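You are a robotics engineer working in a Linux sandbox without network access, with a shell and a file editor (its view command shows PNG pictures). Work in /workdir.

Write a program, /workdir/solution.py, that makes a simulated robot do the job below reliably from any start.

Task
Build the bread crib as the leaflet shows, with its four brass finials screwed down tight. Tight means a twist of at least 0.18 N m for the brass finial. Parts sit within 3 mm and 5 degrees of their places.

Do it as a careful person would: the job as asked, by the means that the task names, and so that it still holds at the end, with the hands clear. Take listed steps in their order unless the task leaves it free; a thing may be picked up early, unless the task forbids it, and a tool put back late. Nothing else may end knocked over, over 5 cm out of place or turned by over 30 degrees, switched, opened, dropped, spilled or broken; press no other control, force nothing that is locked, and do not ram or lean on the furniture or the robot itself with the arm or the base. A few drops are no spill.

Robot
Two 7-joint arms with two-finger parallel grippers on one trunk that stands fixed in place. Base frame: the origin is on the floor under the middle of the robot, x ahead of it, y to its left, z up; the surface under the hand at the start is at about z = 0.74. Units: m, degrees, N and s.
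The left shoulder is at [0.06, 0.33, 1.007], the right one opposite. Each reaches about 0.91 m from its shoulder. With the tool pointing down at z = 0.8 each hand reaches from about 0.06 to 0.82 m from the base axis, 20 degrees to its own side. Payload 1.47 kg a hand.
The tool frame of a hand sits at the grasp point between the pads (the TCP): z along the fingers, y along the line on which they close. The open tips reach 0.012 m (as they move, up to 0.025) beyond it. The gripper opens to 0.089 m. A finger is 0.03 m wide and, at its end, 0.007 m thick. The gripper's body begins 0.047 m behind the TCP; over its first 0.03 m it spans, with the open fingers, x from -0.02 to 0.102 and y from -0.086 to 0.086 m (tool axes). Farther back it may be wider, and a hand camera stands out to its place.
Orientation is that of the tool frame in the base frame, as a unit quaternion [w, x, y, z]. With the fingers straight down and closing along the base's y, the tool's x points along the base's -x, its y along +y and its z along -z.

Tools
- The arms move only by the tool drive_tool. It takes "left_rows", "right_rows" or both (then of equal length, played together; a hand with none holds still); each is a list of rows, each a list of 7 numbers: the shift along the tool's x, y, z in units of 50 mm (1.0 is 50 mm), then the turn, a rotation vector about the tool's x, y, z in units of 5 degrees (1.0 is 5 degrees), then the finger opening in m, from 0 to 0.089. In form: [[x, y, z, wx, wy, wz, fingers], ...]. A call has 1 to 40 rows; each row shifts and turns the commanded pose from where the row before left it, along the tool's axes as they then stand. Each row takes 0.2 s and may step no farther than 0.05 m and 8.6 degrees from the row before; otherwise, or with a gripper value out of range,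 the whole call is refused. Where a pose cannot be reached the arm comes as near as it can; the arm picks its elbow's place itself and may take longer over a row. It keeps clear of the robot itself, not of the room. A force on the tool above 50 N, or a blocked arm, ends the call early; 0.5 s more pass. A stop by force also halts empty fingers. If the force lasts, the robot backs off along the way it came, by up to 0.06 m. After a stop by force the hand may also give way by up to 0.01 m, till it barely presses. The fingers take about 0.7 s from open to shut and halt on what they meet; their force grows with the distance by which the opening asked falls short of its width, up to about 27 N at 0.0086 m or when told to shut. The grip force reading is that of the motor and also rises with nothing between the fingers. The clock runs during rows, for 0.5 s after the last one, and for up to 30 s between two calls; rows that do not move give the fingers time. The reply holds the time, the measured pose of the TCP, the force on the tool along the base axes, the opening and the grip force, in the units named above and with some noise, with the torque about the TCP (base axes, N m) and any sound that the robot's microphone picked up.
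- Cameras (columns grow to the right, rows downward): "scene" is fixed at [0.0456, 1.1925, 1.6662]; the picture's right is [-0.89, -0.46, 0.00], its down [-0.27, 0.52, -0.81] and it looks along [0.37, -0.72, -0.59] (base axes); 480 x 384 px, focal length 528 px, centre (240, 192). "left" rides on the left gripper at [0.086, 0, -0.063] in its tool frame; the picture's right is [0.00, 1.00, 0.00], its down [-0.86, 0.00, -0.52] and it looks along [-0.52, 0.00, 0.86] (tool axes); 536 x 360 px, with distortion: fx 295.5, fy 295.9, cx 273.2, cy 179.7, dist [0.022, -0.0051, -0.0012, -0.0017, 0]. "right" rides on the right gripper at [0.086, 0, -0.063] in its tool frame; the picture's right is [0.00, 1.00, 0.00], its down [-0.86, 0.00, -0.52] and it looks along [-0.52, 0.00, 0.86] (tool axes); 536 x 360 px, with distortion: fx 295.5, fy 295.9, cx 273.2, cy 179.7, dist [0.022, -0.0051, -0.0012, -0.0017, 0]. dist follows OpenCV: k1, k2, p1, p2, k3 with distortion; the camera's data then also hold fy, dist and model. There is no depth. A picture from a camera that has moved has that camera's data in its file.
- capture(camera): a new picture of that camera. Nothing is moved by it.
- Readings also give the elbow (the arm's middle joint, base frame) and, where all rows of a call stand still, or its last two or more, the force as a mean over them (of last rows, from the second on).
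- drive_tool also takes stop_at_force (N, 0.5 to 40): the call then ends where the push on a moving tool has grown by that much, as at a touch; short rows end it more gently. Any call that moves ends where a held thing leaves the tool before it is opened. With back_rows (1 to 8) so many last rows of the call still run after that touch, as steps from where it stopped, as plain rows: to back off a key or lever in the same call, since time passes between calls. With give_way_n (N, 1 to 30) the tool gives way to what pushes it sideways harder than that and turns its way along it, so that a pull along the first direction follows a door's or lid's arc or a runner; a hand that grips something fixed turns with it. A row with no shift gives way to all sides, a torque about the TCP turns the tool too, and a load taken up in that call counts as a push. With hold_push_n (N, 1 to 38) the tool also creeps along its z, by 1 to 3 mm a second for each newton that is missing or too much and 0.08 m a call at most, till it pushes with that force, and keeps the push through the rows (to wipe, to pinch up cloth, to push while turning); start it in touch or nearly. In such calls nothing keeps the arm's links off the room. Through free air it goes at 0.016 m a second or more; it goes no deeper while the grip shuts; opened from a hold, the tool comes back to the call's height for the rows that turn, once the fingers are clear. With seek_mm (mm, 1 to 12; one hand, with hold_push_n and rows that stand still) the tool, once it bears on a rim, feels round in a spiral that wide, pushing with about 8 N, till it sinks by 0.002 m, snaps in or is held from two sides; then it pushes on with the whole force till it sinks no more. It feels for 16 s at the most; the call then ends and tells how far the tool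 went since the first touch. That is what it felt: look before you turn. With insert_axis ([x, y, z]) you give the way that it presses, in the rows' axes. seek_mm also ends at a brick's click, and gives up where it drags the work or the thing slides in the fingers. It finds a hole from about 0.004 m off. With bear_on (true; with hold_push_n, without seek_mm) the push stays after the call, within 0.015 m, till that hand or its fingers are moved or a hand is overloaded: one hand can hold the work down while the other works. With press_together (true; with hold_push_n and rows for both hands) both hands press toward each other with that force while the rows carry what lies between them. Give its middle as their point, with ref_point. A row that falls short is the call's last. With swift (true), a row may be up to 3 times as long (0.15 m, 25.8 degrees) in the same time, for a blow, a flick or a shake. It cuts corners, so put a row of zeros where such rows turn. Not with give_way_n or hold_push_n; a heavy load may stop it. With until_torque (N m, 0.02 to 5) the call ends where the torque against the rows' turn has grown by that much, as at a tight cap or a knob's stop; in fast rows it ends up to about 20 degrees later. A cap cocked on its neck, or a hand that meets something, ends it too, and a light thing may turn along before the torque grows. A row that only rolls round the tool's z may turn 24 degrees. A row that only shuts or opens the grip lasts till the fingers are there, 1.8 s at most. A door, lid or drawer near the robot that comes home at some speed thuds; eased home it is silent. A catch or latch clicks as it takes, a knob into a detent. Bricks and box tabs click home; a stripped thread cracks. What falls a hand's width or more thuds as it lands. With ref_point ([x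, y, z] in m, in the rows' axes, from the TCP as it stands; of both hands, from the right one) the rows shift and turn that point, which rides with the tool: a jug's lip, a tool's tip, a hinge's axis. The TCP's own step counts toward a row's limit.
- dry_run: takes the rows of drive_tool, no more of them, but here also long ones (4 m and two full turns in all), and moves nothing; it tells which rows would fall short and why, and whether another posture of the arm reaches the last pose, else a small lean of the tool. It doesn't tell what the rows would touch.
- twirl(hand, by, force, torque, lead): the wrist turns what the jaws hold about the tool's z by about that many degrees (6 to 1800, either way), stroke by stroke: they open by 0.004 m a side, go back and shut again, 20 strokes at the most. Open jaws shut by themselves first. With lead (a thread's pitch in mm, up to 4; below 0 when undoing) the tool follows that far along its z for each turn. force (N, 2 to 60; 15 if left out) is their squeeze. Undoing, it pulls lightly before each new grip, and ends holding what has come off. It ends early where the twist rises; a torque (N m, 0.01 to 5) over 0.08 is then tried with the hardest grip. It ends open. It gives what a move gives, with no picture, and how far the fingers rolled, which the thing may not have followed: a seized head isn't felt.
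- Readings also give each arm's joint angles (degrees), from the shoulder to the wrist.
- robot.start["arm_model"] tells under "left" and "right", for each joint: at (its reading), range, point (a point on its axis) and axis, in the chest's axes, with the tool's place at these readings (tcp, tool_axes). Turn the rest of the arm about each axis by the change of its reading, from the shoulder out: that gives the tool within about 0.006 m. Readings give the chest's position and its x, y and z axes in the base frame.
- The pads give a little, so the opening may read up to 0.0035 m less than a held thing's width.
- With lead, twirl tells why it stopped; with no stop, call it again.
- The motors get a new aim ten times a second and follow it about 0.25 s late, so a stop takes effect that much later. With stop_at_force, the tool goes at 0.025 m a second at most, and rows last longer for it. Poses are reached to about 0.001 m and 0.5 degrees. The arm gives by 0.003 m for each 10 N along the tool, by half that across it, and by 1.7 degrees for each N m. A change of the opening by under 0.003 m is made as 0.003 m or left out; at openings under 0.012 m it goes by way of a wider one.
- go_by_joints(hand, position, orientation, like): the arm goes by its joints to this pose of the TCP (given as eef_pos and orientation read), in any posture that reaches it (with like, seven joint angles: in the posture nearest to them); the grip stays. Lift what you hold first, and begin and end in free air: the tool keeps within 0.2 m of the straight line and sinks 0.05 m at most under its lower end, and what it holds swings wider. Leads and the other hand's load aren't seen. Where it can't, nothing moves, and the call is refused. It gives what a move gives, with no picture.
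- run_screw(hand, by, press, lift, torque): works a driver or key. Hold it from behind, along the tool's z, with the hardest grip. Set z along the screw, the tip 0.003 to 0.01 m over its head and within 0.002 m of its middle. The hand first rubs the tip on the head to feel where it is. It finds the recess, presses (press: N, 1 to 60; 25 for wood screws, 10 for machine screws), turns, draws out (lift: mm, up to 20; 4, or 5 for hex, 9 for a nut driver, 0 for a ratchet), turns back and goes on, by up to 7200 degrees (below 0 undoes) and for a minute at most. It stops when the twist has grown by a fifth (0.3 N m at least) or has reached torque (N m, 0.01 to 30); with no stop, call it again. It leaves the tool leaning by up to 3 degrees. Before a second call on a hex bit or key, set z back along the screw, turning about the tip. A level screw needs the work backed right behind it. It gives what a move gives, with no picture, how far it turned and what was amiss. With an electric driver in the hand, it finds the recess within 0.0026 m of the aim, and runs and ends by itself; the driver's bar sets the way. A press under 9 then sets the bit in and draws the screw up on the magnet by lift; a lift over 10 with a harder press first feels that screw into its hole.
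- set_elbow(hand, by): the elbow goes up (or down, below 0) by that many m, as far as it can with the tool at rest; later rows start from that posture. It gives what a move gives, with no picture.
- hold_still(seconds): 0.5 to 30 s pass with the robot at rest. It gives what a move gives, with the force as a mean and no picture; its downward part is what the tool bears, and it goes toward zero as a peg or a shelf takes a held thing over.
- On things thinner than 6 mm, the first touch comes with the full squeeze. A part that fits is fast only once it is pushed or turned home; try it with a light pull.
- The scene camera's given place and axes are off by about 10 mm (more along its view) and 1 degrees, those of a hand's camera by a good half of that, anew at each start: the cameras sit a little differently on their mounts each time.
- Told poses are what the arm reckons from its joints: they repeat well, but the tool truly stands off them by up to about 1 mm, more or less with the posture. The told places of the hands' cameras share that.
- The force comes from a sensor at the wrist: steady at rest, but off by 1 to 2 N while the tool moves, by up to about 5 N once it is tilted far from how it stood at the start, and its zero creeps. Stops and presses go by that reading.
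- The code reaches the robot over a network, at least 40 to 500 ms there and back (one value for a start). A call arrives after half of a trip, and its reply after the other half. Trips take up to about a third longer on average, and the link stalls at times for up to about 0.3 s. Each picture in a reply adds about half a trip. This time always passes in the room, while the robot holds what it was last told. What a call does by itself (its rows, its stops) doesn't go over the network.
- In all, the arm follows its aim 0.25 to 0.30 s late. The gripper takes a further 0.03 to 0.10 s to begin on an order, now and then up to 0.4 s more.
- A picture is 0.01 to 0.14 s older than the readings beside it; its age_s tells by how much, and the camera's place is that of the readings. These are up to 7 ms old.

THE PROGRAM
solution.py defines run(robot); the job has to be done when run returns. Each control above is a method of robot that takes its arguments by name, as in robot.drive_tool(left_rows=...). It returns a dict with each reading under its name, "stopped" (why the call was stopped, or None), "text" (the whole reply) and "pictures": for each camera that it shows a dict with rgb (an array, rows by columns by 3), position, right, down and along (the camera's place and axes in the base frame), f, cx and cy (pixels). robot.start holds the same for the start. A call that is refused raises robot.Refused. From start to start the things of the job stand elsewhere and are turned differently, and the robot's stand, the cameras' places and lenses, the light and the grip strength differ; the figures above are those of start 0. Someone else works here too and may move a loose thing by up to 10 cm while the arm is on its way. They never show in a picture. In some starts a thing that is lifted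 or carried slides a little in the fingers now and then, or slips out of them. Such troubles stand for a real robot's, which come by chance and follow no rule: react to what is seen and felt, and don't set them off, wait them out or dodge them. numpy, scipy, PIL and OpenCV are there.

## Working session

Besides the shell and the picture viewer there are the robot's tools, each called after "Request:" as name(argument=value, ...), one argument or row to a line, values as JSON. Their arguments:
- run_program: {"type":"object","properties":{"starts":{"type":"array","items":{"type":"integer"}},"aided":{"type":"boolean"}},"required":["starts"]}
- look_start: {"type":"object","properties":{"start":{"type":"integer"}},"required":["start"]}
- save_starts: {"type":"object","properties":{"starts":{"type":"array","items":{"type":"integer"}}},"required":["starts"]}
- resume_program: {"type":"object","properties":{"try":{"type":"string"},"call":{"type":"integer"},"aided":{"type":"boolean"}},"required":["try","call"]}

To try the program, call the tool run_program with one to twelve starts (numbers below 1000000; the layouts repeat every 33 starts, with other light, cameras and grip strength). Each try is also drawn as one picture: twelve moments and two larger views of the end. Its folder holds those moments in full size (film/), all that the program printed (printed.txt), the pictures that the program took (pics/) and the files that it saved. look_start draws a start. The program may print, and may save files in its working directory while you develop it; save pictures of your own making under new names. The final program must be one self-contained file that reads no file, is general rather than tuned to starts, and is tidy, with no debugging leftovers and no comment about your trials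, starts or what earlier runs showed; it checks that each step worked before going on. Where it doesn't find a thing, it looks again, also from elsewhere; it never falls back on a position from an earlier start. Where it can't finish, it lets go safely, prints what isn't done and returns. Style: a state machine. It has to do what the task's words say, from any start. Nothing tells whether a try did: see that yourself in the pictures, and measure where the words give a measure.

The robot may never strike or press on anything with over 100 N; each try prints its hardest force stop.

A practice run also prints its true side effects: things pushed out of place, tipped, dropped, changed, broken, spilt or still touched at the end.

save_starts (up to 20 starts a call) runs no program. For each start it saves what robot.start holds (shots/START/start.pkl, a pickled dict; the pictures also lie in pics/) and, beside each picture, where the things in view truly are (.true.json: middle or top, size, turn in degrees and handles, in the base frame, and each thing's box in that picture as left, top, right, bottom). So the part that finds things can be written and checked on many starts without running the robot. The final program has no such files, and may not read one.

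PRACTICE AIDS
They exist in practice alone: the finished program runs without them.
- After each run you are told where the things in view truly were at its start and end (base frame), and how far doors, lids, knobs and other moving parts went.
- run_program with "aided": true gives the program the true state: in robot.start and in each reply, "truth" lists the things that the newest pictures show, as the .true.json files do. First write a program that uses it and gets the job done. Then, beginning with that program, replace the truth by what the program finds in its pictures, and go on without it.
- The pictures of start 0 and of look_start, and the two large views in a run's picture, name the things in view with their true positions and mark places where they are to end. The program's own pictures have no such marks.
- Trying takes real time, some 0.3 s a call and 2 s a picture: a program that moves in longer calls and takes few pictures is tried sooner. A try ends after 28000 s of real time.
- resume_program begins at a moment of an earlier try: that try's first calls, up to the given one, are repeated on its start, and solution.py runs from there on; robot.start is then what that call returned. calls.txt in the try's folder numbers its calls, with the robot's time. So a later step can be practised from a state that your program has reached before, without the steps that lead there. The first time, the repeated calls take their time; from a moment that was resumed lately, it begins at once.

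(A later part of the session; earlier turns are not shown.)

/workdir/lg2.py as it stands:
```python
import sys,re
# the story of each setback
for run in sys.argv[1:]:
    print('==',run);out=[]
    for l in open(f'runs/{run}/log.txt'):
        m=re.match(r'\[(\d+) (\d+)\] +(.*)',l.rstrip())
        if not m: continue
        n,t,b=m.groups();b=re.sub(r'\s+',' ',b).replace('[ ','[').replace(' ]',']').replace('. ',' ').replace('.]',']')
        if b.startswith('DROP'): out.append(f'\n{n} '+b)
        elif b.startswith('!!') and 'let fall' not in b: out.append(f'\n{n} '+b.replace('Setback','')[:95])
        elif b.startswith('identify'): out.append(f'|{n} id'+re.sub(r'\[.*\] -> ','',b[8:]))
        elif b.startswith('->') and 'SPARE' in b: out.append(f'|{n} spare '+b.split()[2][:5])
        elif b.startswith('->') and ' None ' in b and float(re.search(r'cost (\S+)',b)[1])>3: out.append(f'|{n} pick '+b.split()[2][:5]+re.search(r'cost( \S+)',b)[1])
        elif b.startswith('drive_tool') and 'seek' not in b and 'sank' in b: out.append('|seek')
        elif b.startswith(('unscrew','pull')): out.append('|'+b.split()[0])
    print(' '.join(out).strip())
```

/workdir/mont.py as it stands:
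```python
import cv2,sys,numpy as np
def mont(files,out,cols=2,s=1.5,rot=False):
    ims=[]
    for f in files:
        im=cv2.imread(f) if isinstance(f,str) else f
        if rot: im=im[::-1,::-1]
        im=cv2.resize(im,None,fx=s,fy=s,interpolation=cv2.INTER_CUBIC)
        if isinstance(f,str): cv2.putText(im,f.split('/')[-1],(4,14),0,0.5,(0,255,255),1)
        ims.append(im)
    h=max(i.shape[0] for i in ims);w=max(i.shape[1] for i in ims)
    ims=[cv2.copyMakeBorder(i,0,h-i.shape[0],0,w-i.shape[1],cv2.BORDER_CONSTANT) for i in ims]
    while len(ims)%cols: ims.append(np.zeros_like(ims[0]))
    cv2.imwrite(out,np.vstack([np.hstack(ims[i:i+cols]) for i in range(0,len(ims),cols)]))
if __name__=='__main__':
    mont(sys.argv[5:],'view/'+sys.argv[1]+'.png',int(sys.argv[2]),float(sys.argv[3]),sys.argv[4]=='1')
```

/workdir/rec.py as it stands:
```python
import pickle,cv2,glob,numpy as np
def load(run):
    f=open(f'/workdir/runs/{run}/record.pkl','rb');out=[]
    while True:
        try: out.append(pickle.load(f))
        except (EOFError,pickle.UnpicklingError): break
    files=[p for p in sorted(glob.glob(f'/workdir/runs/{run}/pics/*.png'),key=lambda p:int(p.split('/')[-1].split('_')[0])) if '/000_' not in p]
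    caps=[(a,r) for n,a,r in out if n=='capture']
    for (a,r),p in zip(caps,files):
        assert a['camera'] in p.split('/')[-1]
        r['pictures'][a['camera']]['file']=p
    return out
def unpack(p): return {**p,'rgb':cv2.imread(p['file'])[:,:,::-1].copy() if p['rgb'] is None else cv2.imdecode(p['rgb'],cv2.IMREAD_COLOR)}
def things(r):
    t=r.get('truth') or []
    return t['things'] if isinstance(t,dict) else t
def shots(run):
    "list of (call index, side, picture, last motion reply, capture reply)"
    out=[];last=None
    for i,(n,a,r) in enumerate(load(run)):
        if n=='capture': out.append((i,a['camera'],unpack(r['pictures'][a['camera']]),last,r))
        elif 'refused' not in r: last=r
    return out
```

Request:
run_program(
  starts=[33,34,35,36,37,38,39,40,41,42,43,44],
)

```text
start 33: the program ran to its end; ended at 1298 s after 505 calls; force stops 0; side effects: none; picture: runs/028_start33/film.png
truly, at the start (base frame, m): crib base middle [0.442, 0.164, 0.807], turned -179.0 degrees; ash spindle middle [0.564, 0.499, 0.804], turned -90.0 degrees; ash spindle middle [0.564, 0.453, 0.804], turned -90.0 degrees; ash spindle middle [0.564, 0.407, 0.804], turned -90.0 degrees; ash spindle middle [0.564, 0.361, 0.804], turned -90.0 degrees; ash spindle middle [0.616, 0.499, 0.804], turned -90.0 degrees; ash spindle middle [0.616, 0.453, 0.804], turned -90.0 degrees; ash spindle middle [0.616, 0.407, 0.804], turned -90.0 degrees; ash spindle middle [0.616, 0.361, 0.804], turned -90.0 degrees; turned post middle [0.587, -0.206, 0.782], turned -158.0 degrees; turned post middle [0.632, -0.002, 0.782], turned 61.0 degrees; turned post middle [0.549, -0.358, 0.782], turned -52.0 degrees; turned post middle [0.622, 0.143, 0.782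], turned 107.0 degrees; long rail middle [0.753, 0.54, 0.748], turned 109.0 degrees; short rail middle [0.783, 0.153, 0.748], turned 86.0 degrees; long rail middle [0.709, 0.187, 0.748], turned -85.0 degrees
truly, at the end (base frame, m): crib base middle [0.444, 0.16, 0.807], turned -179.0 degrees; ash spindle middle [0.497, 0.109, 0.804], turned 178.0 degrees; ash spindle middle [0.445, 0.108, 0.804], turned 178.0 degrees; ash spindle middle [0.393, 0.108, 0.804], turned 57.0 degrees; ash spindle middle [0.34, 0.159, 0.804], turned 89.0 degrees; ash spindle middle [0.495, 0.213, 0.804], turned -120.0 degrees; ash spindle middle [0.548, 0.162, 0.804], turned 159.0 degrees; ash spindle middle [0.443, 0.212, 0.804], turned -118.0 degrees; ash spindle middle [0.391, 0.211, 0.804], turned -120.0 degrees; turned post middle [0.341, 0.107, 0.806], turned -27.0 degrees; turned post middle [0.548, 0.11, 0.806], turned 51.0 degrees; turned post middle [0.34, 0.211, 0.806], turned 78.0 degrees; turned post middle [0.547, 0.214, 0.806], turned 177.0 degrees; long rail middle [0.445, 0.108, 0.856], turned -179.0 degrees; short rail middle [0.34, 0.158, 0.856], turned 91.0 degrees; long rail middle [0.443, 0.212, 0.856], turned 1.0 degrees
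The crib is built and its finials are tight.
real 2752 cpu 38 sim 1297.8

start 34: the program ran to its end; ended at 1907 s after 680 calls; force stops 0; side effects: none; picture: runs/028_start34/film.png
truly, at the start (base frame, m): crib base middle [0.487, 0.008, 0.807], turned 100.0 degrees; ash spindle middle [0.614, 0.349, 0.804], turned -90.0 degrees; ash spindle middle [0.614, 0.303, 0.804], turned -90.0 degrees; ash spindle middle [0.614, 0.257, 0.804], turned -90.0 degrees; ash spindle middle [0.614, 0.211, 0.804], turned -90.0 degrees; ash spindle middle [0.666, 0.349, 0.804], turned -90.0 degrees; ash spindle middle [0.666, 0.303, 0.804], turned -90.0 degrees; ash spindle middle [0.666, 0.257, 0.804], turned -90.0 degrees; ash spindle middle [0.666, 0.211, 0.804], turned -90.0 degrees; turned post middle [0.752, -0.165, 0.782], turned 79.0 degrees; turned post middle [0.643, -0.264, 0.782], turned -82.0 degrees; turned post middle [0.443, -0.205, 0.782], turned 33.0 degrees; turned post middle [0.699, -0.349, 0.782], turned -131.0 degrees; long rail middle [0.724, 0.163, 0.748], turned 90.0 degrees; short rail middle [0.633, -0.476, 0.748], turned 129.0 degrees; long rail middle [0.848, 0.307, 0.748], turned 89.0 degrees
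truly, at the end (base frame, m): crib base middle [0.486, 0.009, 0.807], turned 98.0 degrees; ash spindle middle [0.442, -0.05, 0.804], turned 107.0 degrees; ash spindle middle [0.501, -0.094, 0.804], turned -111.0 degrees; ash spindle middle [0.537, 0.017, 0.804], turned -82.0 degrees; ash spindle middle [0.435, 0.002, 0.804], turned 167.0 degrees; ash spindle middle [0.545, -0.035, 0.804], turned 166.0 degrees; ash spindle middle [0.427, 0.053, 0.804], turned -2.0 degrees; ash spindle middle [0.471, 0.112, 0.804], turned -51.0 degrees; ash spindle middle [0.53, 0.068, 0.804], turned -14.0 degrees; turned post middle [0.45, -0.101, 0.806], turned 34.0 degrees; turned post middle [0.419, 0.105, 0.806], turned 57.0 degrees; turned post middle [0.552, -0.086, 0.806], turned 58.0 degrees; turned post middle [0.523, 0.119, 0.806], turned -71.0 degrees; long rail middle [0.538, 0.017, 0.856], turned -82.0 degrees; short rail middle [0.501, -0.093, 0.856], turned -172.0 degrees; long rail middle [0.435, 0.002, 0.856], turned 98.0 degrees
press: the long rail does not lie in its seat
grasp: the fingers did not close on the long rail
approach: the long rail is not where it was
The crib is built and its finials are tight.
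real 3099 cpu 91 sim 1906.7

start 35: the program ran to its end; ended at 1377 s after 516 calls; force stops 0; side effects: none; picture: runs/028_start35/film.png
truly, at the start (base frame, m): crib base middle [0.51, 0.149, 0.807], turned -94.0 degrees; ash spindle middle [0.564, 0.449, 0.804], turned -90.0 degrees; ash spindle middle [0.564, 0.403, 0.804], turned -90.0 degrees; ash spindle middle [0.564, 0.357, 0.804], turned -90.0 degrees; ash spindle middle [0.564, 0.311, 0.804], turned -90.0 degrees; ash spindle middle [0.616, 0.449, 0.804], turned -90.0 degrees; ash spindle middle [0.616, 0.403, 0.804], turned -90.0 degrees; ash spindle middle [0.616, 0.357, 0.804], turned -90.0 degrees; ash spindle middle [0.616, 0.311, 0.804], turned -90.0 degrees; turned post middle [0.601, -0.113, 0.782], turned 99.0 degrees; turned post middle [0.729, 0.05, 0.782], turned 79.0 degrees; turned post middle [0.451, -0.067, 0.782], turned 64.0 degrees; turned post middle [0.587, -0.2, 0.782], turned -59.0 degrees; long rail middle [0.701, 0.295, 0.748], turned -85.0 degrees; short rail middle [0.659, 0.02, 0.748], turned -87.0 degrees; long rail middle [0.771, 0.278, 0.748], turned -90.0 degrees
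truly, at the end (base frame, m): crib base middle [0.509, 0.15, 0.807], turned -94.0 degrees; ash spindle middle [0.561, 0.146, 0.804], turned -158.0 degrees; ash spindle middle [0.565, 0.197, 0.804], turned -95.0 degrees; ash spindle middle [0.501, 0.046, 0.804], turned 168.0 degrees; ash spindle middle [0.461, 0.205, 0.804], turned -4.0 degrees; ash spindle middle [0.557, 0.094, 0.804], turned 146.0 degrees; ash spindle middle [0.453, 0.102, 0.804], turned 86.0 degrees; ash spindle middle [0.517, 0.253, 0.804], turned -126.0 degrees; ash spindle middle [0.457, 0.153, 0.804], turned 146.0 degrees; turned post middle [0.553, 0.042, 0.806], turned 83.0 degrees; turned post middle [0.465, 0.257, 0.806], turned 159.0 degrees; turned post middle [0.569, 0.25, 0.806], turned 131.0 degrees; turned post middle [0.449, 0.049, 0.806], turned -103.0 degrees; long rail middle [0.561, 0.145, 0.856], turned -95.0 degrees; short rail middle [0.517, 0.253, 0.856], turned -4.0 degrees; long rail middle [0.458, 0.153, 0.856], turned -94.0 degrees
The crib is built and its finials are tight.
real 2800 cpu 46 sim 1377.1

start 36: the program ran to its end; ended at 1442 s after 552 calls; force stops 0; side effects: none; picture: runs/028_start36/film.png
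truly, at the start (base frame, m): crib base middle [0.517, 0.076, 0.807], turned 15.0 degrees; ash spindle middle [0.564, 0.399, 0.804], turned -90.0 degrees; ash spindle middle [0.564, 0.353, 0.804], turned -90.0 degrees; ash spindle middle [0.564, 0.307, 0.804], turned -90.0 degrees; ash spindle middle [0.564, 0.261, 0.804], turned -90.0 degrees; ash spindle middle [0.616, 0.399, 0.804], turned -90.0 degrees; ash spindle middle [0.616, 0.353, 0.804], turned -90.0 degrees; ash spindle middle [0.616, 0.307, 0.804], turned -90.0 degrees; ash spindle middle [0.616, 0.261, 0.804], turned -90.0 degrees; turned post middle [0.435, -0.202, 0.782], turned -22.0 degrees; turned post middle [0.557, -0.175, 0.782], turned 123.0 degrees; turned post middle [0.482, -0.075, 0.782], turned -57.0 degrees; turned post middle [0.578, -0.397, 0.782], turned 45.0 degrees; long rail middle [0.715, 0.147, 0.748], turned 95.0 degrees; short rail middle [0.67, -0.279, 0.748], turned -95.0 degrees; long rail middle [0.784, 0.241, 0.748], turned -90.0 degrees
truly, at the end (base frame, m): crib base middle [0.515, 0.074, 0.807], turned 12.0 degrees; ash spindle middle [0.577, 0.035, 0.804], turned -179.0 degrees; ash spindle middle [0.617, 0.097, 0.804], turned 172.0 degrees; ash spindle middle [0.504, 0.125, 0.804], turned -47.0 degrees; ash spindle middle [0.475, 0.012, 0.804], turned 134.0 degrees; ash spindle middle [0.555, 0.137, 0.804], turned -119.0 degrees; ash spindle middle [0.526, 0.024, 0.804], turned -169.0 degrees; ash spindle middle [0.413, 0.052, 0.804], turned 161.0 degrees; ash spindle middle [0.453, 0.114, 0.804], turned 112.0 degrees; turned post middle [0.627, 0.046, 0.806], turned 9.0 degrees; turned post middle [0.425, 0.002, 0.806], turned 64.0 degrees; turned post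 middle [0.605, 0.148, 0.806], turned 24.0 degrees; turned post middle [0.402, 0.103, 0.806], turned -173.0 degrees; long rail middle [0.504, 0.125, 0.856], turned -167.0 degrees; short rail middle [0.617, 0.097, 0.856], turned -78.0 degrees; long rail middle [0.526, 0.024, 0.856], turned 12.0 degrees
approach: something is in the way at the long rail
The crib is built and its finials are tight.
real 2613 cpu 53 sim 1441.5

start 37: the program ran to its end; ended at 1580 s after 518 calls; force stops 0; side effects: none; picture: runs/028_start37/film.png
truly, at the start (base frame, m): crib base middle [0.488, 0.045, 0.807], turned 13.0 degrees; ash spindle middle [0.564, 0.349, 0.804], turned -90.0 degrees; ash spindle middle [0.564, 0.303, 0.804], turned -90.0 degrees; ash spindle middle [0.564, 0.257, 0.804], turned -90.0 degrees; ash spindle middle [0.564, 0.211, 0.804], turned -90.0 degrees; ash spindle middle [0.616, 0.349, 0.804], turned -90.0 degrees; ash spindle middle [0.616, 0.303, 0.804], turned -90.0 degrees; ash spindle middle [0.616, 0.257, 0.804], turned -90.0 degrees; ash spindle middle [0.616, 0.211, 0.804], turned -90.0 degrees; turned post middle [0.542, -0.322, 0.782], turned 155.0 degrees; turned post middle [0.642, -0.395, 0.782], turned -40.0 degrees; turned post middle [0.583, -0.146, 0.782], turned -126.0 degrees; turned post middle [0.548, -0.096, 0.782], turned 86.0 degrees; long rail middle [0.447, 0.297, 0.748], turned 61.0 degrees; short rail middle [0.689, -0.066, 0.748], turned -83.0 degrees; long rail middle [0.691, 0.293, 0.748], turned 90.0 degrees
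truly, at the end (base frame, m): crib base middle [0.484, 0.045, 0.807], turned 10.0 degrees; ash spindle middle [0.544, 0.002, 0.804], turned -172.0 degrees; ash spindle middle [0.587, 0.062, 0.804], turned -140.0 degrees; ash spindle middle [0.442, -0.016, 0.804], turned 140.0 degrees; ash spindle middle [0.475, 0.096, 0.804], turned -40.0 degrees; ash spindle middle [0.526, 0.105, 0.804], turned -122.0 degrees; ash spindle middle [0.493, -0.007, 0.804], turned -109.0 degrees; ash spindle middle [0.382, 0.027, 0.804], turned 159.0 degrees; ash spindle middle [0.424, 0.087, 0.804], turned 119.0 degrees; turned post middle [0.373, 0.078, 0.806], turned -65.0 degrees; turned post middle [0.391, -0.024, 0.806], turned 109.0 degrees; turned post middle [0.578, 0.114, 0.806], turned -47.0 degrees; turned post middle [0.596, 0.011, 0.806], turned 86.0 degrees; long rail middle [0.475, 0.096, 0.856], turned 10.0 degrees; short rail middle [0.587, 0.063, 0.856], turned -80.0 degrees; long rail middle [0.494, -0.006, 0.856], turned -170.0 degrees
The crib is built and its finials are tight.
real 2961 cpu 45 sim 1579.7

start 38: the program ran to its end; ended at 1392 s after 499 calls; force stops 0; side effects: none; picture: runs/028_start38/film.png
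truly, at the start (base frame, m): crib base middle [0.467, 0.088, 0.807], turned 69.0 degrees; ash spindle middle [0.564, 0.449, 0.804], turned -90.0 degrees; ash spindle middle [0.564, 0.403, 0.804], turned -90.0 degrees; ash spindle middle [0.564, 0.357, 0.804], turned -90.0 degrees; ash spindle middle [0.564, 0.311, 0.804], turned -90.0 degrees; ash spindle middle [0.616, 0.449, 0.804], turned -90.0 degrees; ash spindle middle [0.616, 0.403, 0.804], turned -90.0 degrees; ash spindle middle [0.616, 0.357, 0.804], turned -90.0 degrees; ash spindle middle [0.616, 0.311, 0.804], turned -90.0 degrees; turned post middle [0.732, -0.202, 0.782], turned -4.0 degrees; turned post middle [0.527, -0.21, 0.782], turned -84.0 degrees; turned post middle [0.521, -0.118, 0.782], turned -173.0 degrees; turned post middle [0.652, -0.212, 0.782], turned -83.0 degrees; long rail middle [0.708, 0.22, 0.748], turned -92.0 degrees; short rail middle [0.736, 0.01, 0.748], turned -25.0 degrees; long rail middle [0.764, 0.298, 0.748], turned -89.0 degrees
truly, at the end (base frame, m): crib base middle [0.467, 0.085, 0.807], turned 68.0 degrees; ash spindle middle [0.515, 0.066, 0.804], turned -175.0 degrees; ash spindle middle [0.534, 0.115, 0.804], turned -112.0 degrees; ash spindle middle [0.429, -0.011, 0.804], turned 157.0 degrees; ash spindle middle [0.438, 0.153, 0.804], turned -21.0 degrees; ash spindle middle [0.496, 0.018, 0.804], turned 129.0 degrees; ash spindle middle [0.505, 0.182, 0.804], turned -141.0 degrees; ash spindle middle [0.399, 0.056, 0.804], turned 97.0 degrees; ash spindle middle [0.418, 0.104, 0.804], turned 128.0 degrees; turned post middle [0.38, 0.007, 0.806], turned -74.0 degrees; turned post middle [0.477, -0.031, 0.806], turned -148.0 degrees; turned post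 middle [0.553, 0.163, 0.806], turned -126.0 degrees; turned post middle [0.457, 0.201, 0.806], turned 25.0 degrees; long rail middle [0.515, 0.066, 0.856], turned -112.0 degrees; short rail middle [0.429, -0.012, 0.856], turned -22.0 degrees; long rail middle [0.419, 0.104, 0.856], turned -112.0 degrees
The crib is built and its finials are tight.
real 2714 cpu 38 sim 1391.5

start 39: the program ran to its end; ended at 1512 s after 582 calls; force stops 0; side effects: none; picture: runs/028_start39/film.png
truly, at the start (base frame, m): crib base middle [0.595, 0.0, 0.807], turned -90.0 degrees; ash spindle middle [0.564, 0.349, 0.804], turned -90.0 degrees; ash spindle middle [0.564, 0.303, 0.804], turned -90.0 degrees; ash spindle middle [0.564, 0.257, 0.804], turned -90.0 degrees; ash spindle middle [0.564, 0.211, 0.804], turned -90.0 degrees; ash spindle middle [0.616, 0.349, 0.804], turned -90.0 degrees; ash spindle middle [0.616, 0.303, 0.804], turned -90.0 degrees; ash spindle middle [0.616, 0.257, 0.804], turned -90.0 degrees; ash spindle middle [0.616, 0.211, 0.804], turned -90.0 degrees; turned post middle [0.69, -0.332, 0.782], turned -25.0 degrees; turned post middle [0.774, -0.343, 0.782], turned 100.0 degrees; turned post middle [0.409, -0.238, 0.782], turned -146.0 degrees; turned post middle [0.509, -0.475, 0.782], turned -122.0 degrees; long rail middle [0.6, 0.157, 0.748], turned 1.0 degrees; short rail middle [0.708, -0.092, 0.748], turned -91.0 degrees; long rail middle [0.797, 0.296, 0.748], turned 161.0 degrees
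truly, at the end (base frame, m): crib base middle [0.595, 0.0, 0.807], turned -91.0 degrees; ash spindle middle [0.647, -0.001, 0.804], turned -160.0 degrees; ash spindle middle [0.648, 0.051, 0.804], turned -30.0 degrees; ash spindle middle [0.594, -0.104, 0.804], turned -121.0 degrees; ash spindle middle [0.543, 0.0, 0.804], turned 159.0 degrees; ash spindle middle [0.647, -0.053, 0.804], turned 146.0 degrees; ash spindle middle [0.543, -0.052, 0.804], turned 159.0 degrees; ash spindle middle [0.544, 0.052, 0.804], turned -1.0 degrees; ash spindle middle [0.597, 0.103, 0.804], turned -53.0 degrees; turned post middle [0.545, 0.105, 0.806], turned 105.0 degrees; turned post middle [0.542, -0.103, 0.806], turned 52.0 degrees; turned post middle [0.649, 0.102, 0.806], turned -42.0 degrees; turned post middle [0.646, -0.105, 0.806], turned -132.0 degrees; long rail middle [0.544, 0.0, 0.856], turned -91.0 degrees; short rail middle [0.597, 0.103, 0.856], turned 179.0 degrees; long rail middle [0.647, -0.001, 0.856], turned 89.0 degrees
grasp: the fingers did not close on the finial
The crib is built and its finials are tight.
real 2730 cpu 95 sim 1511.7

start 40: the program ran to its end; ended at 1311 s after 509 calls; force stops 0; side effects: none; picture: runs/028_start40/film.png
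truly, at the start (base frame, m): crib base middle [0.582, 0.128, 0.807], turned -91.0 degrees; ash spindle middle [0.564, 0.449, 0.804], turned -90.0 degrees; ash spindle middle [0.564, 0.403, 0.804], turned -90.0 degrees; ash spindle middle [0.564, 0.357, 0.804], turned -90.0 degrees; ash spindle middle [0.564, 0.311, 0.804], turned -90.0 degrees; ash spindle middle [0.616, 0.449, 0.804], turned -90.0 degrees; ash spindle middle [0.616, 0.403, 0.804], turned -90.0 degrees; ash spindle middle [0.616, 0.357, 0.804], turned -90.0 degrees; ash spindle middle [0.616, 0.311, 0.804], turned -90.0 degrees; turned post middle [0.517, -0.076, 0.782], turned -81.0 degrees; turned post middle [0.626, -0.265, 0.782], turned -37.0 degrees; turned post middle [0.44, -0.001, 0.782], turned 127.0 degrees; turned post middle [0.522, -0.219, 0.782], turned 156.0 degrees; long rail middle [0.7, 0.299, 0.748], turned -91.0 degrees; short rail middle [0.692, -0.14, 0.748], turned -100.0 degrees; long rail middle [0.77, 0.209, 0.748], turned 98.0 degrees
truly, at the end (base frame, m): crib base middle [0.58, 0.129, 0.807], turned -92.0 degrees; ash spindle middle [0.631, 0.076, 0.804], turned 147.0 degrees; ash spindle middle [0.634, 0.18, 0.804], turned -92.0 degrees; ash spindle middle [0.577, 0.025, 0.804], turned 178.0 degrees; ash spindle middle [0.53, 0.183, 0.804], turned -1.0 degrees; ash spindle middle [0.632, 0.128, 0.804], turned -153.0 degrees; ash spindle middle [0.527, 0.079, 0.804], turned 98.0 degrees; ash spindle middle [0.583, 0.233, 0.804], turned -123.0 degrees; ash spindle middle [0.528, 0.131, 0.804], turned 149.0 degrees; turned post middle [0.635, 0.231, 0.806], turned -15.0 degrees; turned post middle [0.531, 0.234, 0.806], turned 43.0 degrees; turned post middle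 [0.63, 0.024, 0.806], turned 115.0 degrees; turned post middle [0.525, 0.027, 0.806], turned 87.0 degrees; long rail middle [0.633, 0.128, 0.856], turned -92.0 degrees; short rail middle [0.578, 0.026, 0.856], turned 178.0 degrees; long rail middle [0.529, 0.131, 0.856], turned 88.0 degrees
The crib is built and its finials are tight.
real 2792 cpu 49 sim 1310.6

start 41: the program ran to its end; ended at 1302 s after 523 calls; force stops 0; side effects: none; picture: runs/028_start41/film.png
truly, at the start (base frame, m): crib base middle [0.501, 0.222, 0.808], turned -163.0 degrees; ash spindle middle [0.564, 0.499, 0.804], turned -90.0 degrees; ash spindle middle [0.564, 0.453, 0.804], turned -90.0 degrees; ash spindle middle [0.564, 0.407, 0.804], turned -90.0 degrees; ash spindle middle [0.564, 0.361, 0.804], turned -90.0 degrees; ash spindle middle [0.616, 0.499, 0.804], turned -90.0 degrees; ash spindle middle [0.616, 0.453, 0.804], turned -90.0 degrees; ash spindle middle [0.616, 0.407, 0.804], turned -90.0 degrees; ash spindle middle [0.616, 0.361, 0.804], turned -90.0 degrees; turned post middle [0.757, -0.058, 0.782], turned 47.0 degrees; turned post middle [0.492, -0.145, 0.782], turned -7.0 degrees; turned post middle [0.605, -0.241, 0.782], turned -67.0 degrees; turned post middle [0.605, -0.341, 0.782], turned 110.0 degrees; long rail middle [0.692, 0.315, 0.748], turned -88.0 degrees; short rail middle [0.504, -0.028, 0.748], turned 105.0 degrees; long rail middle [0.773, 0.335, 0.748], turned -102.0 degrees
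truly, at the end (base frame, m): crib base middle [0.503, 0.22, 0.807], turned -166.0 degrees; ash spindle middle [0.566, 0.182, 0.804], turned -165.0 degrees; ash spindle middle [0.516, 0.169, 0.804], turned -167.0 degrees; ash spindle middle [0.49, 0.27, 0.804], turned -107.0 degrees; ash spindle middle [0.402, 0.194, 0.804], turned 104.0 degrees; ash spindle middle [0.541, 0.283, 0.804], turned -107.0 degrees; ash spindle middle [0.604, 0.246, 0.804], turned 172.0 degrees; ash spindle middle [0.465, 0.156, 0.804], turned 74.0 degrees; ash spindle middle [0.44, 0.257, 0.804], turned 61.0 degrees; turned post middle [0.591, 0.295, 0.806], turned 83.0 degrees; turned post middle [0.617, 0.195, 0.806], turned 29.0 degrees; turned post middle [0.415, 0.143, 0.806], turned 77.0 degrees; turned post middle [0.39, 0.244, 0.806], turned -107.0 degrees; long rail middle [0.491, 0.27, 0.856], turned 14.0 degrees; short rail middle [0.604, 0.245, 0.856], turned 104.0 degrees; long rail middle [0.516, 0.169, 0.856], turned -165.0 degrees
The crib is built and its finials are tight.
real 2670 cpu 46 sim 1301.8

start 42: the program ran to its end; ended at 1474 s after 556 calls; force stops 0; side effects: none; picture: runs/028_start42/film.png
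truly, at the start (base frame, m): crib base middle [0.546, 0.068, 0.807], turned -18.0 degrees; ash spindle middle [0.614, 0.349, 0.804], turned -90.0 degrees; ash spindle middle [0.614, 0.303, 0.804], turned -90.0 degrees; ash spindle middle [0.614, 0.257, 0.804], turned -90.0 degrees; ash spindle middle [0.614, 0.211, 0.804], turned -90.0 degrees; ash spindle middle [0.666, 0.349, 0.804], turned -90.0 degrees; ash spindle middle [0.666, 0.303, 0.804], turned -90.0 degrees; ash spindle middle [0.666, 0.257, 0.804], turned -90.0 degrees; ash spindle middle [0.666, 0.211, 0.804], turned -90.0 degrees; turned post middle [0.603, -0.372, 0.782], turned -54.0 degrees; turned post middle [0.565, -0.274, 0.782], turned 111.0 degrees; turned post middle [0.621, -0.264, 0.782], turned 20.0 degrees; turned post middle [0.896, -0.321, 0.782], turned -159.0 degrees; long rail middle [0.749, 0.133, 0.748], turned -91.0 degrees; short rail middle [0.774, -0.205, 0.748], turned 90.0 degrees; long rail middle [0.827, 0.11, 0.748], turned -100.0 degrees
truly, at the end (base frame, m): crib base middle [0.538, 0.063, 0.807], turned -21.0 degrees; ash spindle middle [0.605, 0.093, 0.804], turned -150.0 degrees; ash spindle middle [0.557, 0.112, 0.804], turned -81.0 degrees; ash spindle middle [0.636, 0.027, 0.804], turned -161.0 degrees; ash spindle middle [0.508, 0.13, 0.804], turned -72.0 degrees; ash spindle middle [0.569, -0.004, 0.804], turned 157.0 degrees; ash spindle middle [0.52, 0.014, 0.804], turned -140.0 degrees; ash spindle middle [0.471, 0.033, 0.804], turned 100.0 degrees; ash spindle middle [0.441, 0.1, 0.804], turned 139.0 degrees; turned post middle [0.423, 0.051, 0.806], turned 65.0 degrees; turned post middle [0.46, 0.148, 0.806], turned -141.0 degrees; turned post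 middle [0.617, -0.022, 0.806], turned -39.0 degrees; turned post middle [0.654, 0.075, 0.806], turned 170.0 degrees; long rail middle [0.557, 0.112, 0.856], turned -21.0 degrees; short rail middle [0.636, 0.026, 0.856], turned 69.0 degrees; long rail middle [0.52, 0.015, 0.856], turned -21.0 degrees
grasp: the fingers did not close on the finial
The crib is built and its finials are tight.
real 2835 cpu 67 sim 1473.6

start 43: the program ran to its end; ended at 1452 s after 530 calls; force stops 0; side effects: none; picture: runs/028_start43/film.png
truly, at the start (base frame, m): crib base middle [0.532, 0.13, 0.807], turned -178.0 degrees; ash spindle middle [0.614, 0.499, 0.804], turned -90.0 degrees; ash spindle middle [0.614, 0.453, 0.804], turned -90.0 degrees; ash spindle middle [0.614, 0.407, 0.804], turned -90.0 degrees; ash spindle middle [0.614, 0.361, 0.804], turned -90.0 degrees; ash spindle middle [0.666, 0.499, 0.804], turned -90.0 degrees; ash spindle middle [0.666, 0.453, 0.804], turned -90.0 degrees; ash spindle middle [0.666, 0.407, 0.804], turned -90.0 degrees; ash spindle middle [0.666, 0.361, 0.804], turned -90.0 degrees; turned post middle [0.518, -0.005, 0.782], turned 89.0 degrees; turned post middle [0.54, -0.267, 0.782], turned -58.0 degrees; turned post middle [0.755, 0.068, 0.782], turned -5.0 degrees; turned post middle [0.743, -0.265, 0.782], turned -25.0 degrees; long rail middle [0.773, 0.435, 0.748], turned -91.0 degrees; short rail middle [0.63, -0.083, 0.748], turned -136.0 degrees; long rail middle [0.62, 0.256, 0.748], turned -172.0 degrees
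truly, at the end (base frame, m): crib base middle [0.525, 0.131, 0.807], turned 180.0 degrees; ash spindle middle [0.576, 0.079, 0.804], turned 169.0 degrees; ash spindle middle [0.524, 0.08, 0.804], turned 169.0 degrees; ash spindle middle [0.472, 0.08, 0.804], turned 59.0 degrees; ash spindle middle [0.473, 0.184, 0.804], turned -121.0 degrees; ash spindle middle [0.577, 0.183, 0.804], turned -122.0 degrees; ash spindle middle [0.629, 0.131, 0.804], turned 149.0 degrees; ash spindle middle [0.525, 0.183, 0.804], turned -121.0 degrees; ash spindle middle [0.421, 0.132, 0.804], turned 89.0 degrees; turned post middle [0.628, 0.079, 0.806], turned 78.0 degrees; turned post middle [0.421, 0.184, 0.806], turned 71.0 degrees; turned post middle [0.629, 0.183, 0.806], turned 14.0 degrees; turned post middle [0.42, 0.08, 0.806], turned 114.0 degrees; long rail middle [0.526, 0.183, 0.856], turned 180.0 degrees; short rail middle [0.421, 0.132, 0.856], turned -91.0 degrees; long rail middle [0.525, 0.079, 0.856], turned 180.0 degrees
The crib is built and its finials are tight.
real 2996 cpu 57 sim 1451.6

start 44: the program ran to its end; ended at 3475 s after 1214 calls; force stops 0; side effects: none; picture: runs/028_start44/film.png
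truly, at the start (base frame, m): crib base middle [0.691, 0.011, 0.807], turned -90.0 degrees; ash spindle middle [0.664, 0.349, 0.804], turned -90.0 degrees; ash spindle middle [0.664, 0.303, 0.804], turned -90.0 degrees; ash spindle middle [0.664, 0.257, 0.804], turned -90.0 degrees; ash spindle middle [0.664, 0.211, 0.804], turned -90.0 degrees; ash spindle middle [0.716, 0.349, 0.804], turned -90.0 degrees; ash spindle middle [0.716, 0.303, 0.804], turned -90.0 degrees; ash spindle middle [0.716, 0.257, 0.804], turned -90.0 degrees; ash spindle middle [0.716, 0.211, 0.804], turned -90.0 degrees; turned post middle [0.842, -0.414, 0.782], turned -61.0 degrees; turned post middle [0.807, -0.073, 0.782], turned 14.0 degrees; turned post middle [0.716, -0.436, 0.782], turned -170.0 degrees; turned post middle [0.567, -0.09, 0.782], turned 113.0 degrees; long rail middle [0.808, 0.099, 0.748], turned -90.0 degrees; short rail middle [0.823, -0.211, 0.748], turned -55.0 degrees; long rail middle [0.65, 0.429, 0.748], turned 164.0 degrees
truly, at the end (base frame, m): crib base middle [0.671, 0.018, 0.807], turned -89.0 degrees; ash spindle middle [0.621, -0.036, 0.804], turned 101.0 degrees; ash spindle middle [0.618, 0.068, 0.804], turned 2.0 degrees; ash spindle middle [0.722, 0.071, 0.804], turned 2.0 degrees; ash spindle middle [0.724, -0.033, 0.804], turned -159.0 degrees; ash spindle middle [0.668, 0.122, 0.804], turned -120.0 degrees; ash spindle middle [0.619, 0.016, 0.804], turned 152.0 degrees; ash spindle middle [0.723, 0.019, 0.804], turned -97.0 degrees; ash spindle middle [0.674, -0.086, 0.804], turned -108.0 degrees; turned post middle [0.726, -0.085, 0.806], turned -49.0 degrees; turned post middle [0.72, 0.123, 0.806], turned -43.0 degrees; turned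 post middle [0.622, -0.087, 0.806], turned 152.0 degrees; turned post middle [0.617, 0.12, 0.806], turned 165.0 degrees; long rail middle [0.723, 0.02, 0.856], turned -88.0 degrees; short rail middle [0.669, 0.122, 0.856], turned 1.0 degrees; long rail middle [0.619, 0.017, 0.856], turned 92.0 degrees
grasp: the fingers did not close on the short rail
Not done: 1 x finial not seen in its place
real 5555 cpu 1458 sim 3475.1
```

```bash
cd /workdir; python lg2.py 028_start34 028_start36 028_start39 028_start42 028_start44 | cut -c1-700 | head -50; ls runs/028_start33/film; python -c "
import cv2;print(cv2.imread('runs/028_start33/film.png').shape)"
```

```text
== 028_start34
245 !! press ('the long rail does not lie in its seat') |282 id long rail 0.41 [554.4 -31.5 850.5] lean 27 yaw -82 |282 pick long 3.1 
287 !! grasp ('the fingers did not close on the long rail') |325 id long rail 0.32 [558.3 -33.4 834] lean 34 yaw -85 |325 pick long 5.5 
327 !! approach ('the long rail is not where it was') |368 id long rail 0.40 [555 -31.8 846.9] lean 31 yaw -83 |368 pick long 4.1 |385 pick long 6.0 |543 spare finia |599 pick finia 3.5 |607 spare finia
== 028_start36
234 !! approach ('something is in the way at the long rail') |272 id long rail 1.00 [745.5 300.3 747.9] lean 0 yaw 89 |481 spare finia
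== 028_start39
|232 pick long 6.0 |266 pick short 7.0 |272 spare short 
401 !! grasp ('the fingers did not close on the finial') |441 id finial 0.92 [708.2 -154.6 754] lean 0 yaw 117 |447 spare finia |504 pick finia 3.1 |512 spare finia
== 028_start42
|200 pick post 3.9 |232 pick long 6.5 |seek |250 pick short 3.9 |268 pick short 5.9 
390 !! grasp ('the fingers did not close on the finial') |430 id finial 0.80 [696.3 -184.6 754] lean 0 yaw 103 |485 spare finia
== 028_start44
|pull |pull |pull |pull |pull |278 pick post 4.7 |310 pick long 6.3 
331 !! grasp ('the fingers did not close on the short rail') |369 id short rail 1.04 [694.2 -439 747.9] lean 0 yaw 16 |385 pick short 3.8 |601 id finial 0.79 [557 206.1 754] lean 0 yaw 16 |645 id finial 0.79 [525.7 195.9 754] lean 0 yaw 30 |687 id finial 0.84 [555.1 212.9 754] lean 0 yaw 23 |728 id finial 0.82 [585 225.1 754] lean 0 yaw 70 |769 id finial 0.77 [616 214.1 754] lean 0 yaw 60 |810 id finial 0.82 [604.1 182.2 754] lean 0 yaw -31 |854 id finial 0.76 [555.7 208.8 754] lean 0 yaw 40 |896 id finial 0.80 [578 227.3 754] lean 0 yaw 70 |940 id finial 0.81 [566.6 195.8 754] lean 0 yaw 38 |983 id finial 0.81 [592.9 215.6 754] lean 0 yaw 12 |1024 id finial 0.79 [560.7 208.9 754] lean 0 yaw
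00_0s.png
01_42s.png
02_85s.png
03_149s.png
04_220s.png
05_316s.png
06_394s.png
07_557s.png
08_769s.png
09_950s.png
10_1110s.png
11_1298s.png
(1000, 1280, 3)
```

View /workdir/runs/028_start44/film.png

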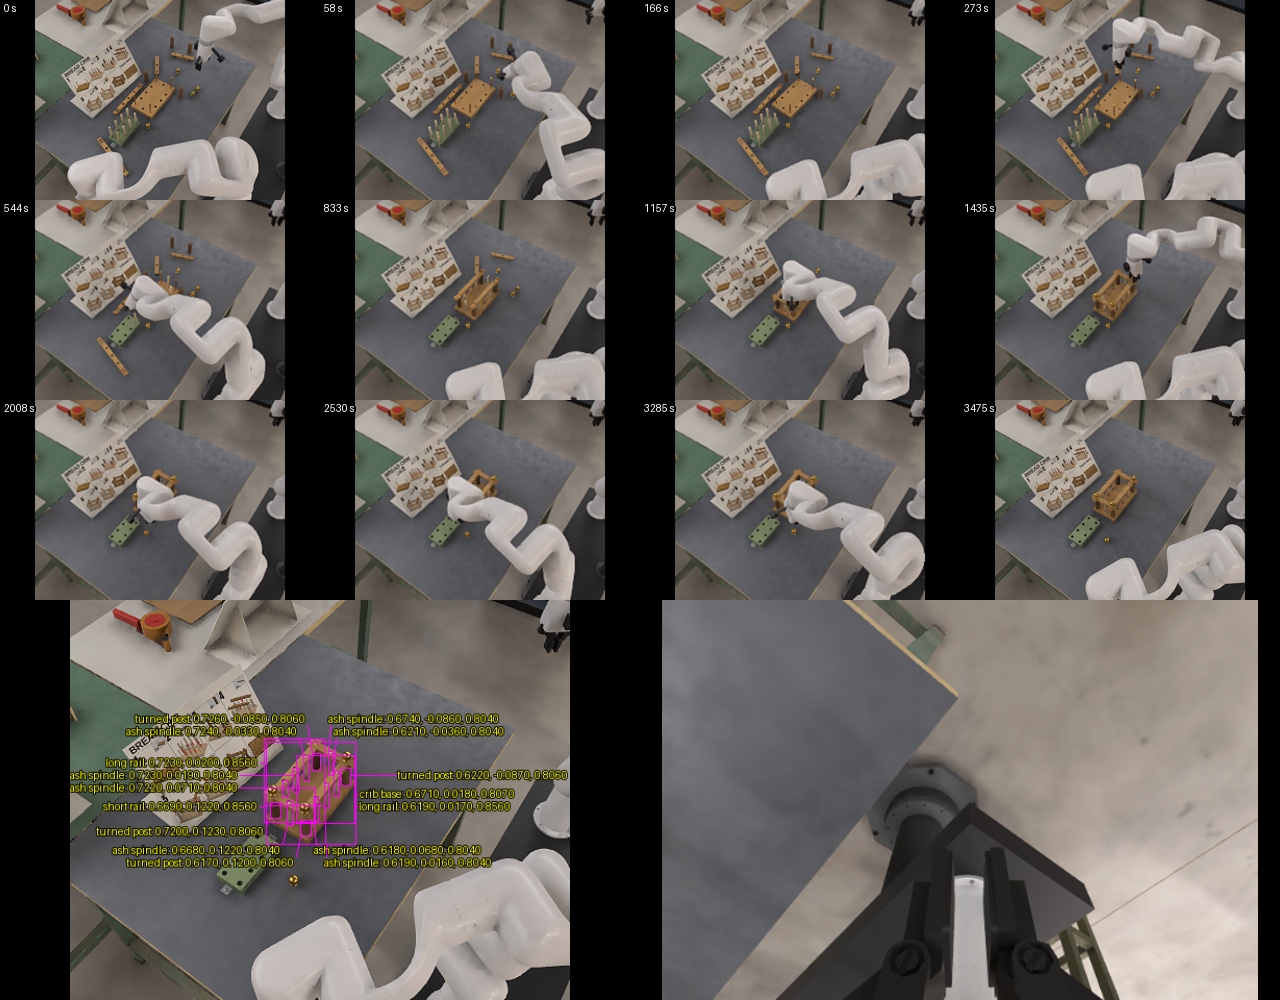

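```bash
cd /workdir; grep -n "pull\|fit  base\|-> .*finial\|shove\|tighten\|screw" runs/028_start44/log.txt | cut -c1-150 | awk 'NR<=14 || /finial|shove|tighten|screw/' | head -40; cat > e.py <<'E'
from dv import *
import numpy as np
rec=load('028_start44');last=None
for i,(n,a,r) in enumerate(rec[:620]):
    for t in truth_of(r):
        if t['name']=='crib base':
            v=(round(t['centre'][0]*1000),round(t['centre'][1]*1000),round(t['yaw']))
            if v!=last: print(i,v,end='; ');last=v
E
python e.py
```

```text
2:[60 125]     fit  base 0.91 [ 9.   1.3 -0.5] [-0.1 -0.1  0.4]
12:[60 125] pull right w 0.0889
13:[63 139]     fit  base 0.90 [-0.8  0.   0. ] [ 0.   0.  -0.1]
15:[73 158]     fit  base 0.94 [ 0.8 -1.1 -0.1] [ 0.1  0.  -3.8]
16:[73 158] pull right w 0.0259
17:[77 174]     fit  base 0.94 [ 0.2  1.1 -0. ] [ 0.   0.  -0.1]
19:[86 192]     fit  base 0.96 [ 0.4 -0.  -0.1] [-0.1 -0.1  3.9]
20:[86 192] pull left w 0.0259
21:[90 208]     fit  base 0.90 [-1.1 -0.2  0. ] [ 0.   0.  -0.1]
23:[100 226]     fit  base 0.94 [ 0.6 -0.4 -0. ] [ 0.1  0.  -3.6]
24:[100 226] pull right w 0.0259
25:[104 241]     fit  base 0.91 [-0.3  1.4 -0. ] [-0.  0. -0.]
27:[112 258]     fit  base 0.97 [ 0.9 -0.6 -0. ] [-0.1 -0.1  3.4]
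28:[112 258] pull left w 0.0259
292:[403 1028]     -> left finial cost 0.5 open 0.045 [ 513. -192.  770.] [-10.8   0.    0. ] None cpu 2
297:[409 1051]     -> left finial cost 1.5 open 0.045 [615. 114. 891.] [139.5  -0.    0.1] crib cpu 0
306:[415 1076] screw left w 0.0256
315:[446 1148] tighten left w 0.0335
316:[454 1165]     -> left finial cost 0.5 open 0.045 [ 516. -144.  770.] [-3.2  0.  -0. ] None cpu 2
321:[460 1191]     -> left finial cost 1.3 open 0.045 [720. 115. 892.] [136.2  -0.1   0.1] crib cpu 0
330:[466 1217] screw left w 0.0256
339:[497 1296] tighten left w 0.0338
340:[505 1313]     -> right finial cost 0.5 open 0.045 [ 689. -248.  770.] [-7.2  0.  -0. ] None cpu 1
345:[514 1346]     -> right finial cost 1.1 open 0.045 [622. -89. 894.] [148.8  -0.1  -0. ] crib cpu 0
352:[518 1353] screw right w 0.0256
361:[549 1431] tighten right w 0.0338
362:[557 1447] shove right w 0.0338
371:[601 1586] shove left w 0.0119
380:[645 1715] shove left w 0.0119
389:[687 1849] shove left w 0.0119
398:[728 1974] shove left w 0.0119
407:[769 2101] shove left w 0.0119
416:[810 2230] shove left w 0.0119
425:[854 2359] shove left w 0.0119
434:[896 2495] shove left w 0.0119
443:[940 2628] shove left w 0.0119
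452:[983 2756] shove left w 0.0119
461:[1024 2882] shove left w 0.0119
470:[1073 3020] shove left w 0.0119
479:[1121 3157] shove left w 0.0119
```

```bash
cd /workdir; sed -n '/^\[112 /,/^\[135 /p' runs/028_start44/log.txt | cut -c1-130 | head; awk '/fit  base/' runs/028_start44/log.txt | awk -F'[][]' '{split($4,a," "); split($6,b," "); if (a[1]^2+a[2]^2>1.2 || b[3]^2>0.4) print}' | cut -c1-90 | head -40; grep "base'" runs/028_start44/log.txt | cut -c1-50 | head -4; sed -n '297,362p' runs/028_start44/log.txt | grep -v "fit held" | cut -c1-150 | head -60
```

```text
[112 258]     fit  base 0.97 [ 0.9 -0.6 -0. ] [-0.1 -0.1  3.4]
[112 258] pull left w 0.0259
[117 274]     fit  base 0.90 [-0.9 -0.4  0. ] [ 0.   0.  -0.1]
[118 279]     lower False h -0.4 e [ 0.2 -0.1 -0.4] [-0.  0. -0.] F [0.0, 0.1, 0.2] J [146, -2]
[127 292]     fit  base 0.94 [ 1.4 -1.2 -0. ] [ 0.   0.1 -1.4]
[127 292]     -> left spindle cost 0.5 open 0.032 [665. 349. 860.] [57.5  0.  -0. ] None cpu 2
[131 308]     fit  spindle 1.00 [-0.2  0.5  0. ] [-0.  -0.  -0.2]
[132 313]     lower False h -0.6 e [ 0.2  0.3 -0.6] [-0.1  0.1 -0. ] F [-0.1, -0.4, 0.2] J [-6, 55]
[134 314]     fit held spindle 0.04 [-0.1 -0.1  0. ] [-0.1 -0.  -0. ]
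[134 314] carry left w 0.0119
[60 125]     fit  base 0.91 [ 9.   1.3 -0.5] [-0.1 -0.1  0.4]
[73 158]     fit  base 0.94 [ 0.8 -1.1 -0.1] [ 0.1  0.  -3.8]
[77 174]     fit  base 0.94 [ 0.2  1.1 -0. ] [ 0.   0.  -0.1]
[86 192]     fit  base 0.96 [ 0.4 -0.  -0.1] [-0.1 -0.1  3.9]
[90 208]     fit  base 0.90 [-1.1 -0.2  0. ] [ 0.   0.  -0.1]
[100 226]     fit  base 0.94 [ 0.6 -0.4 -0. ] [ 0.1  0.  -3.6]
[104 241]     fit  base 0.91 [-0.3  1.4 -0. ] [-0.  0. -0.]
[112 258]     fit  base 0.97 [ 0.9 -0.6 -0. ] [-0.1 -0.1  3.4]
[127 292]     fit  base 0.94 [ 1.4 -1.2 -0. ] [ 0.   0.1 -1.4]
[136 322]     fit  base 0.94 [ 0.7  1.1 -0. ] [ 0. -0.  0.]
[301 752]     fit  base 0.84 [0.9 1.3 0. ] [ 0.  -0.   0.2]
[358 895]     fit  base 0.79 [-0.1 -1.1  0.1] [-0.  0. -0.]
[461 1191]     fit  base 0.74 [6.6 3.7 0.1] [-0.   0.   3.8]
[60 125]      [('base', 692, 10, 0), ('leaflet', 9
[369 924]      [('base', 664, 8, 0), ('leaflet', 9
[601 1586]      [('base', 672, 18, 0), ('leaflet',
[645 1715]      [('base', 672, 17, 0), ('leaflet',
[409 1051]     -> left finial cost 1.5 open 0.045 [615. 114. 891.] [139.5  -0.    0.1] crib cpu 0
[410 1051]     fit  base 0.84 [0.9 0.4 0. ] [-0. -0. -0.]
[411 1054]     lower False h 20.7 e [-0.1  0.4 -0.3] [ 0.3 -0.1 -0. ] F [0.6, -0.4, -0.6] J [-18, 134]
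[412 1054]     fit  base 0.83 [ 0.  -0.1  0. ] [-0. -0.  0.]
[413 1058]     lower True h 9.0 e [-0.5  1.2  0. ] [ 0.4 -0.2 -0. ] F [0.6, -0.5, 0.9] J [-18, 133]
[414 1075]     drive_tool None [] {}
[415 1076]     lower True h 5.3 e [0.7 0.  0. ] [ 0.  -0.1  0.2] F [1.3, -0.3, -0.4] J [-18, 133]
[415 1076] screw left w 0.0256
[416 1084]     stroke 36 [-0.4, 1.5, -5.1] [0.08, 0.02, 0.05] 0.8941 
[420 1094]     stroke 12 [2.2, 2.6, 0.0] [0.03, 0.04, 0.04] 0.8939 
[424 1103]     stroke 12 [0.8, 2.0, -0.1] [0.06, 0.06, 0.03] 0.8928 
[428 1111]     stroke 12 [-1.4, 1.6, -0.1] [0.06, 0.04, 0.03] 0.8923 
[432 1120]     stroke 12 [1.0, 2.5, 0.1] [0.04, 0.09, 0.03] 0.8929 
[436 1128]     stroke 12 [1.3, 2.0, 0.1] [0.08, 0.06, 0.0] 0.8928 
[440 1137]     stroke 12 [-0.6, 1.8, 0.3] [0.08, 0.13, 0.03] 0.8924 
[444 1145]     stroke 12 [2.2, -0.7, 0.0] [0.12, 0.09, -0.12] 0.8933 stopped in row 9 (
[446 1148] tighten left w 0.0335
[454 1165]     -> left finial cost 0.5 open 0.045 [ 516. -144.  770.] [-3.2  0.  -0. ] None cpu 2
[456 1174]     fit  finial 0.78 [0.4 0.7 0. ] [-0. -0. -0.]
[457 1182]     lower False h -0.7 e [ 1.1 -0.3 -0.7] [ 0.2 -0.2  0.2] F [0.9, -0.4, 0.4] J [14, 4]
[459 1183] carry left w 0.0256
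[460 1191]     -> left finial cost 1.3 open 0.045 [720. 115. 892.] [136.2  -0.1   0.1] crib cpu 0
[461 1191]     fit  base 0.74 [6.6 3.7 0.1] [-0.   0.   3.8]
[462 1193]     lower False h 21.4 e [-0.3  0.6  0.4] [0.1 0.  0. ] F [0.7, -0.2, -0.4] J [-16, 135]
[463 1193]     fit  base 0.75 [-0.   0.1  0.1] [-0. -0.  0.]
[464 1197]     lower True h 8.7 e [-0.1  1.1  0. ] [ 0.2  0.1 -0. ] F [0.9, -0.1, 0.1] J [-16, 134]
[465 1214]     drive_tool None [] {}
[466 1217]     lower True h 2.8 e [0.7 0.1 0. ] [-0.2 -0.3 -1.5] F [-2.4, 0.1, -1.1] J [-15, 133]
[466 1217] screw left w 0.0256
[467 1225]     stroke 36 [0.6, -0.7, -6.3] [0.09, 0.13, 0.02] 0.8927 
[471 1234]     stroke 12 [-1.8, -1.0, 0.1] [0.08, 0.13, 0.0] 0.8935 
[475 1244]     stroke 12 [1.2, -1.1, -1.8] [0.1, 0.12, -0.01] 0.8935 
[479 1254]     stroke 12 [0.8, -0.7, -1.7] [0.08, 0.09, 0.0] 0.8932 
[483 1264]     stroke 12 [0.8, -0.7, -2.3] [0.08, 0.05, 0.01] 0.8933 
[487 1274]     stroke 12 [0.7, -0.8, -1.8] [0.1, 0.11, -0.01] 0.893 
[491 1284]     stroke 12 [1.0, -0.8, -1.7] [0.11, 0.07, -0.01] 0.8935 
[495 1292]     stroke 12 [0.6, 0.2, 0.4] [0.06, 0.13, -0.07] 0.8937 stopped in row 9 (
[497 1296] tighten left w 0.0338
[505 1313]     -> right finial cost 0.5 open 0.045 [ 689. -248.  770.] [-7.2  0.  -0. ] None cpu 1
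[509 1328]     fit  finial 0.71 [-0.4  0.7  0. ] [ 0. -0. -0.]
[510 1337]     lower False h 1.1 e [ 0.  -0.2  1.1] [ 0.5 -0.1  0.1] F [-0.2, 0.4, 1.9] J [13, 14]
[512 1338] carry right w 0.0256
[514 1346]     -> right finial cost 1.1 open 0.045 [622. -89. 894.] [148.8  -0.1  -0. ] crib cpu 0
[515 1346]     fit  base 0.76 [ 0.4  0.7 -0.1] [-0.   0.  -0.6]
[516 1349]     lower False h 20.6 e [-0.1  0.3 -0.4] [-0.2  0.  -0.1] F [-0.1, 0.5, 0.9] J [27, -139]
[517 1349]     fit  base 0.77 [ 0.2  0.  -0.1] [-0.  0.  0.]
[518 1353]     lower True h 7.7 e [-0.5  0.1  0. ] [-0.2  0.1 -0.1] F [-0.2, 0.4, 1.7] J [27, -138]
[518 1353] screw right w 0.0256
[519 1360]     stroke 36 [-3.2, -0.9, -0.3] [-0.1, -0.04, 0.02] 0.9002 
[523 1370]     stroke 12 [0.8, 1.1, 1.5] [-0.06, -0.06, -0.03] 0.8996 
[527 1380]     stroke 12 [1.1, 0.8, -0.2] [-0.06, -0.04, -0.04] 0.8987 
[531 1390]     stroke 12 [0.4, 0.9, -0.2] [-0.08, -0.07, -0.03] 0.8972 
[535 1400]     stroke 12 [0.3, 0.8, -0.3] [-0.05, -0.03, -0.03] 0.8965 
[539 1409]     stroke 12 [0.4, 0.7, 1.6] [-0.11, -0.05, -0.02] 0.8964 
[543 1418]     stroke 12 [0.4, 0.7, 1.6] [-0.11, -0.03, -0.03] 0.8954 
[547 1427]     stroke 12 [-1.5, 0.5, 1.5] [-0.1, -0.02, -0.08] 0.8948 stopped in row 10 
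[549 1431] tighten right w 0.0338
[557 1447] shove right w 0.0338
```

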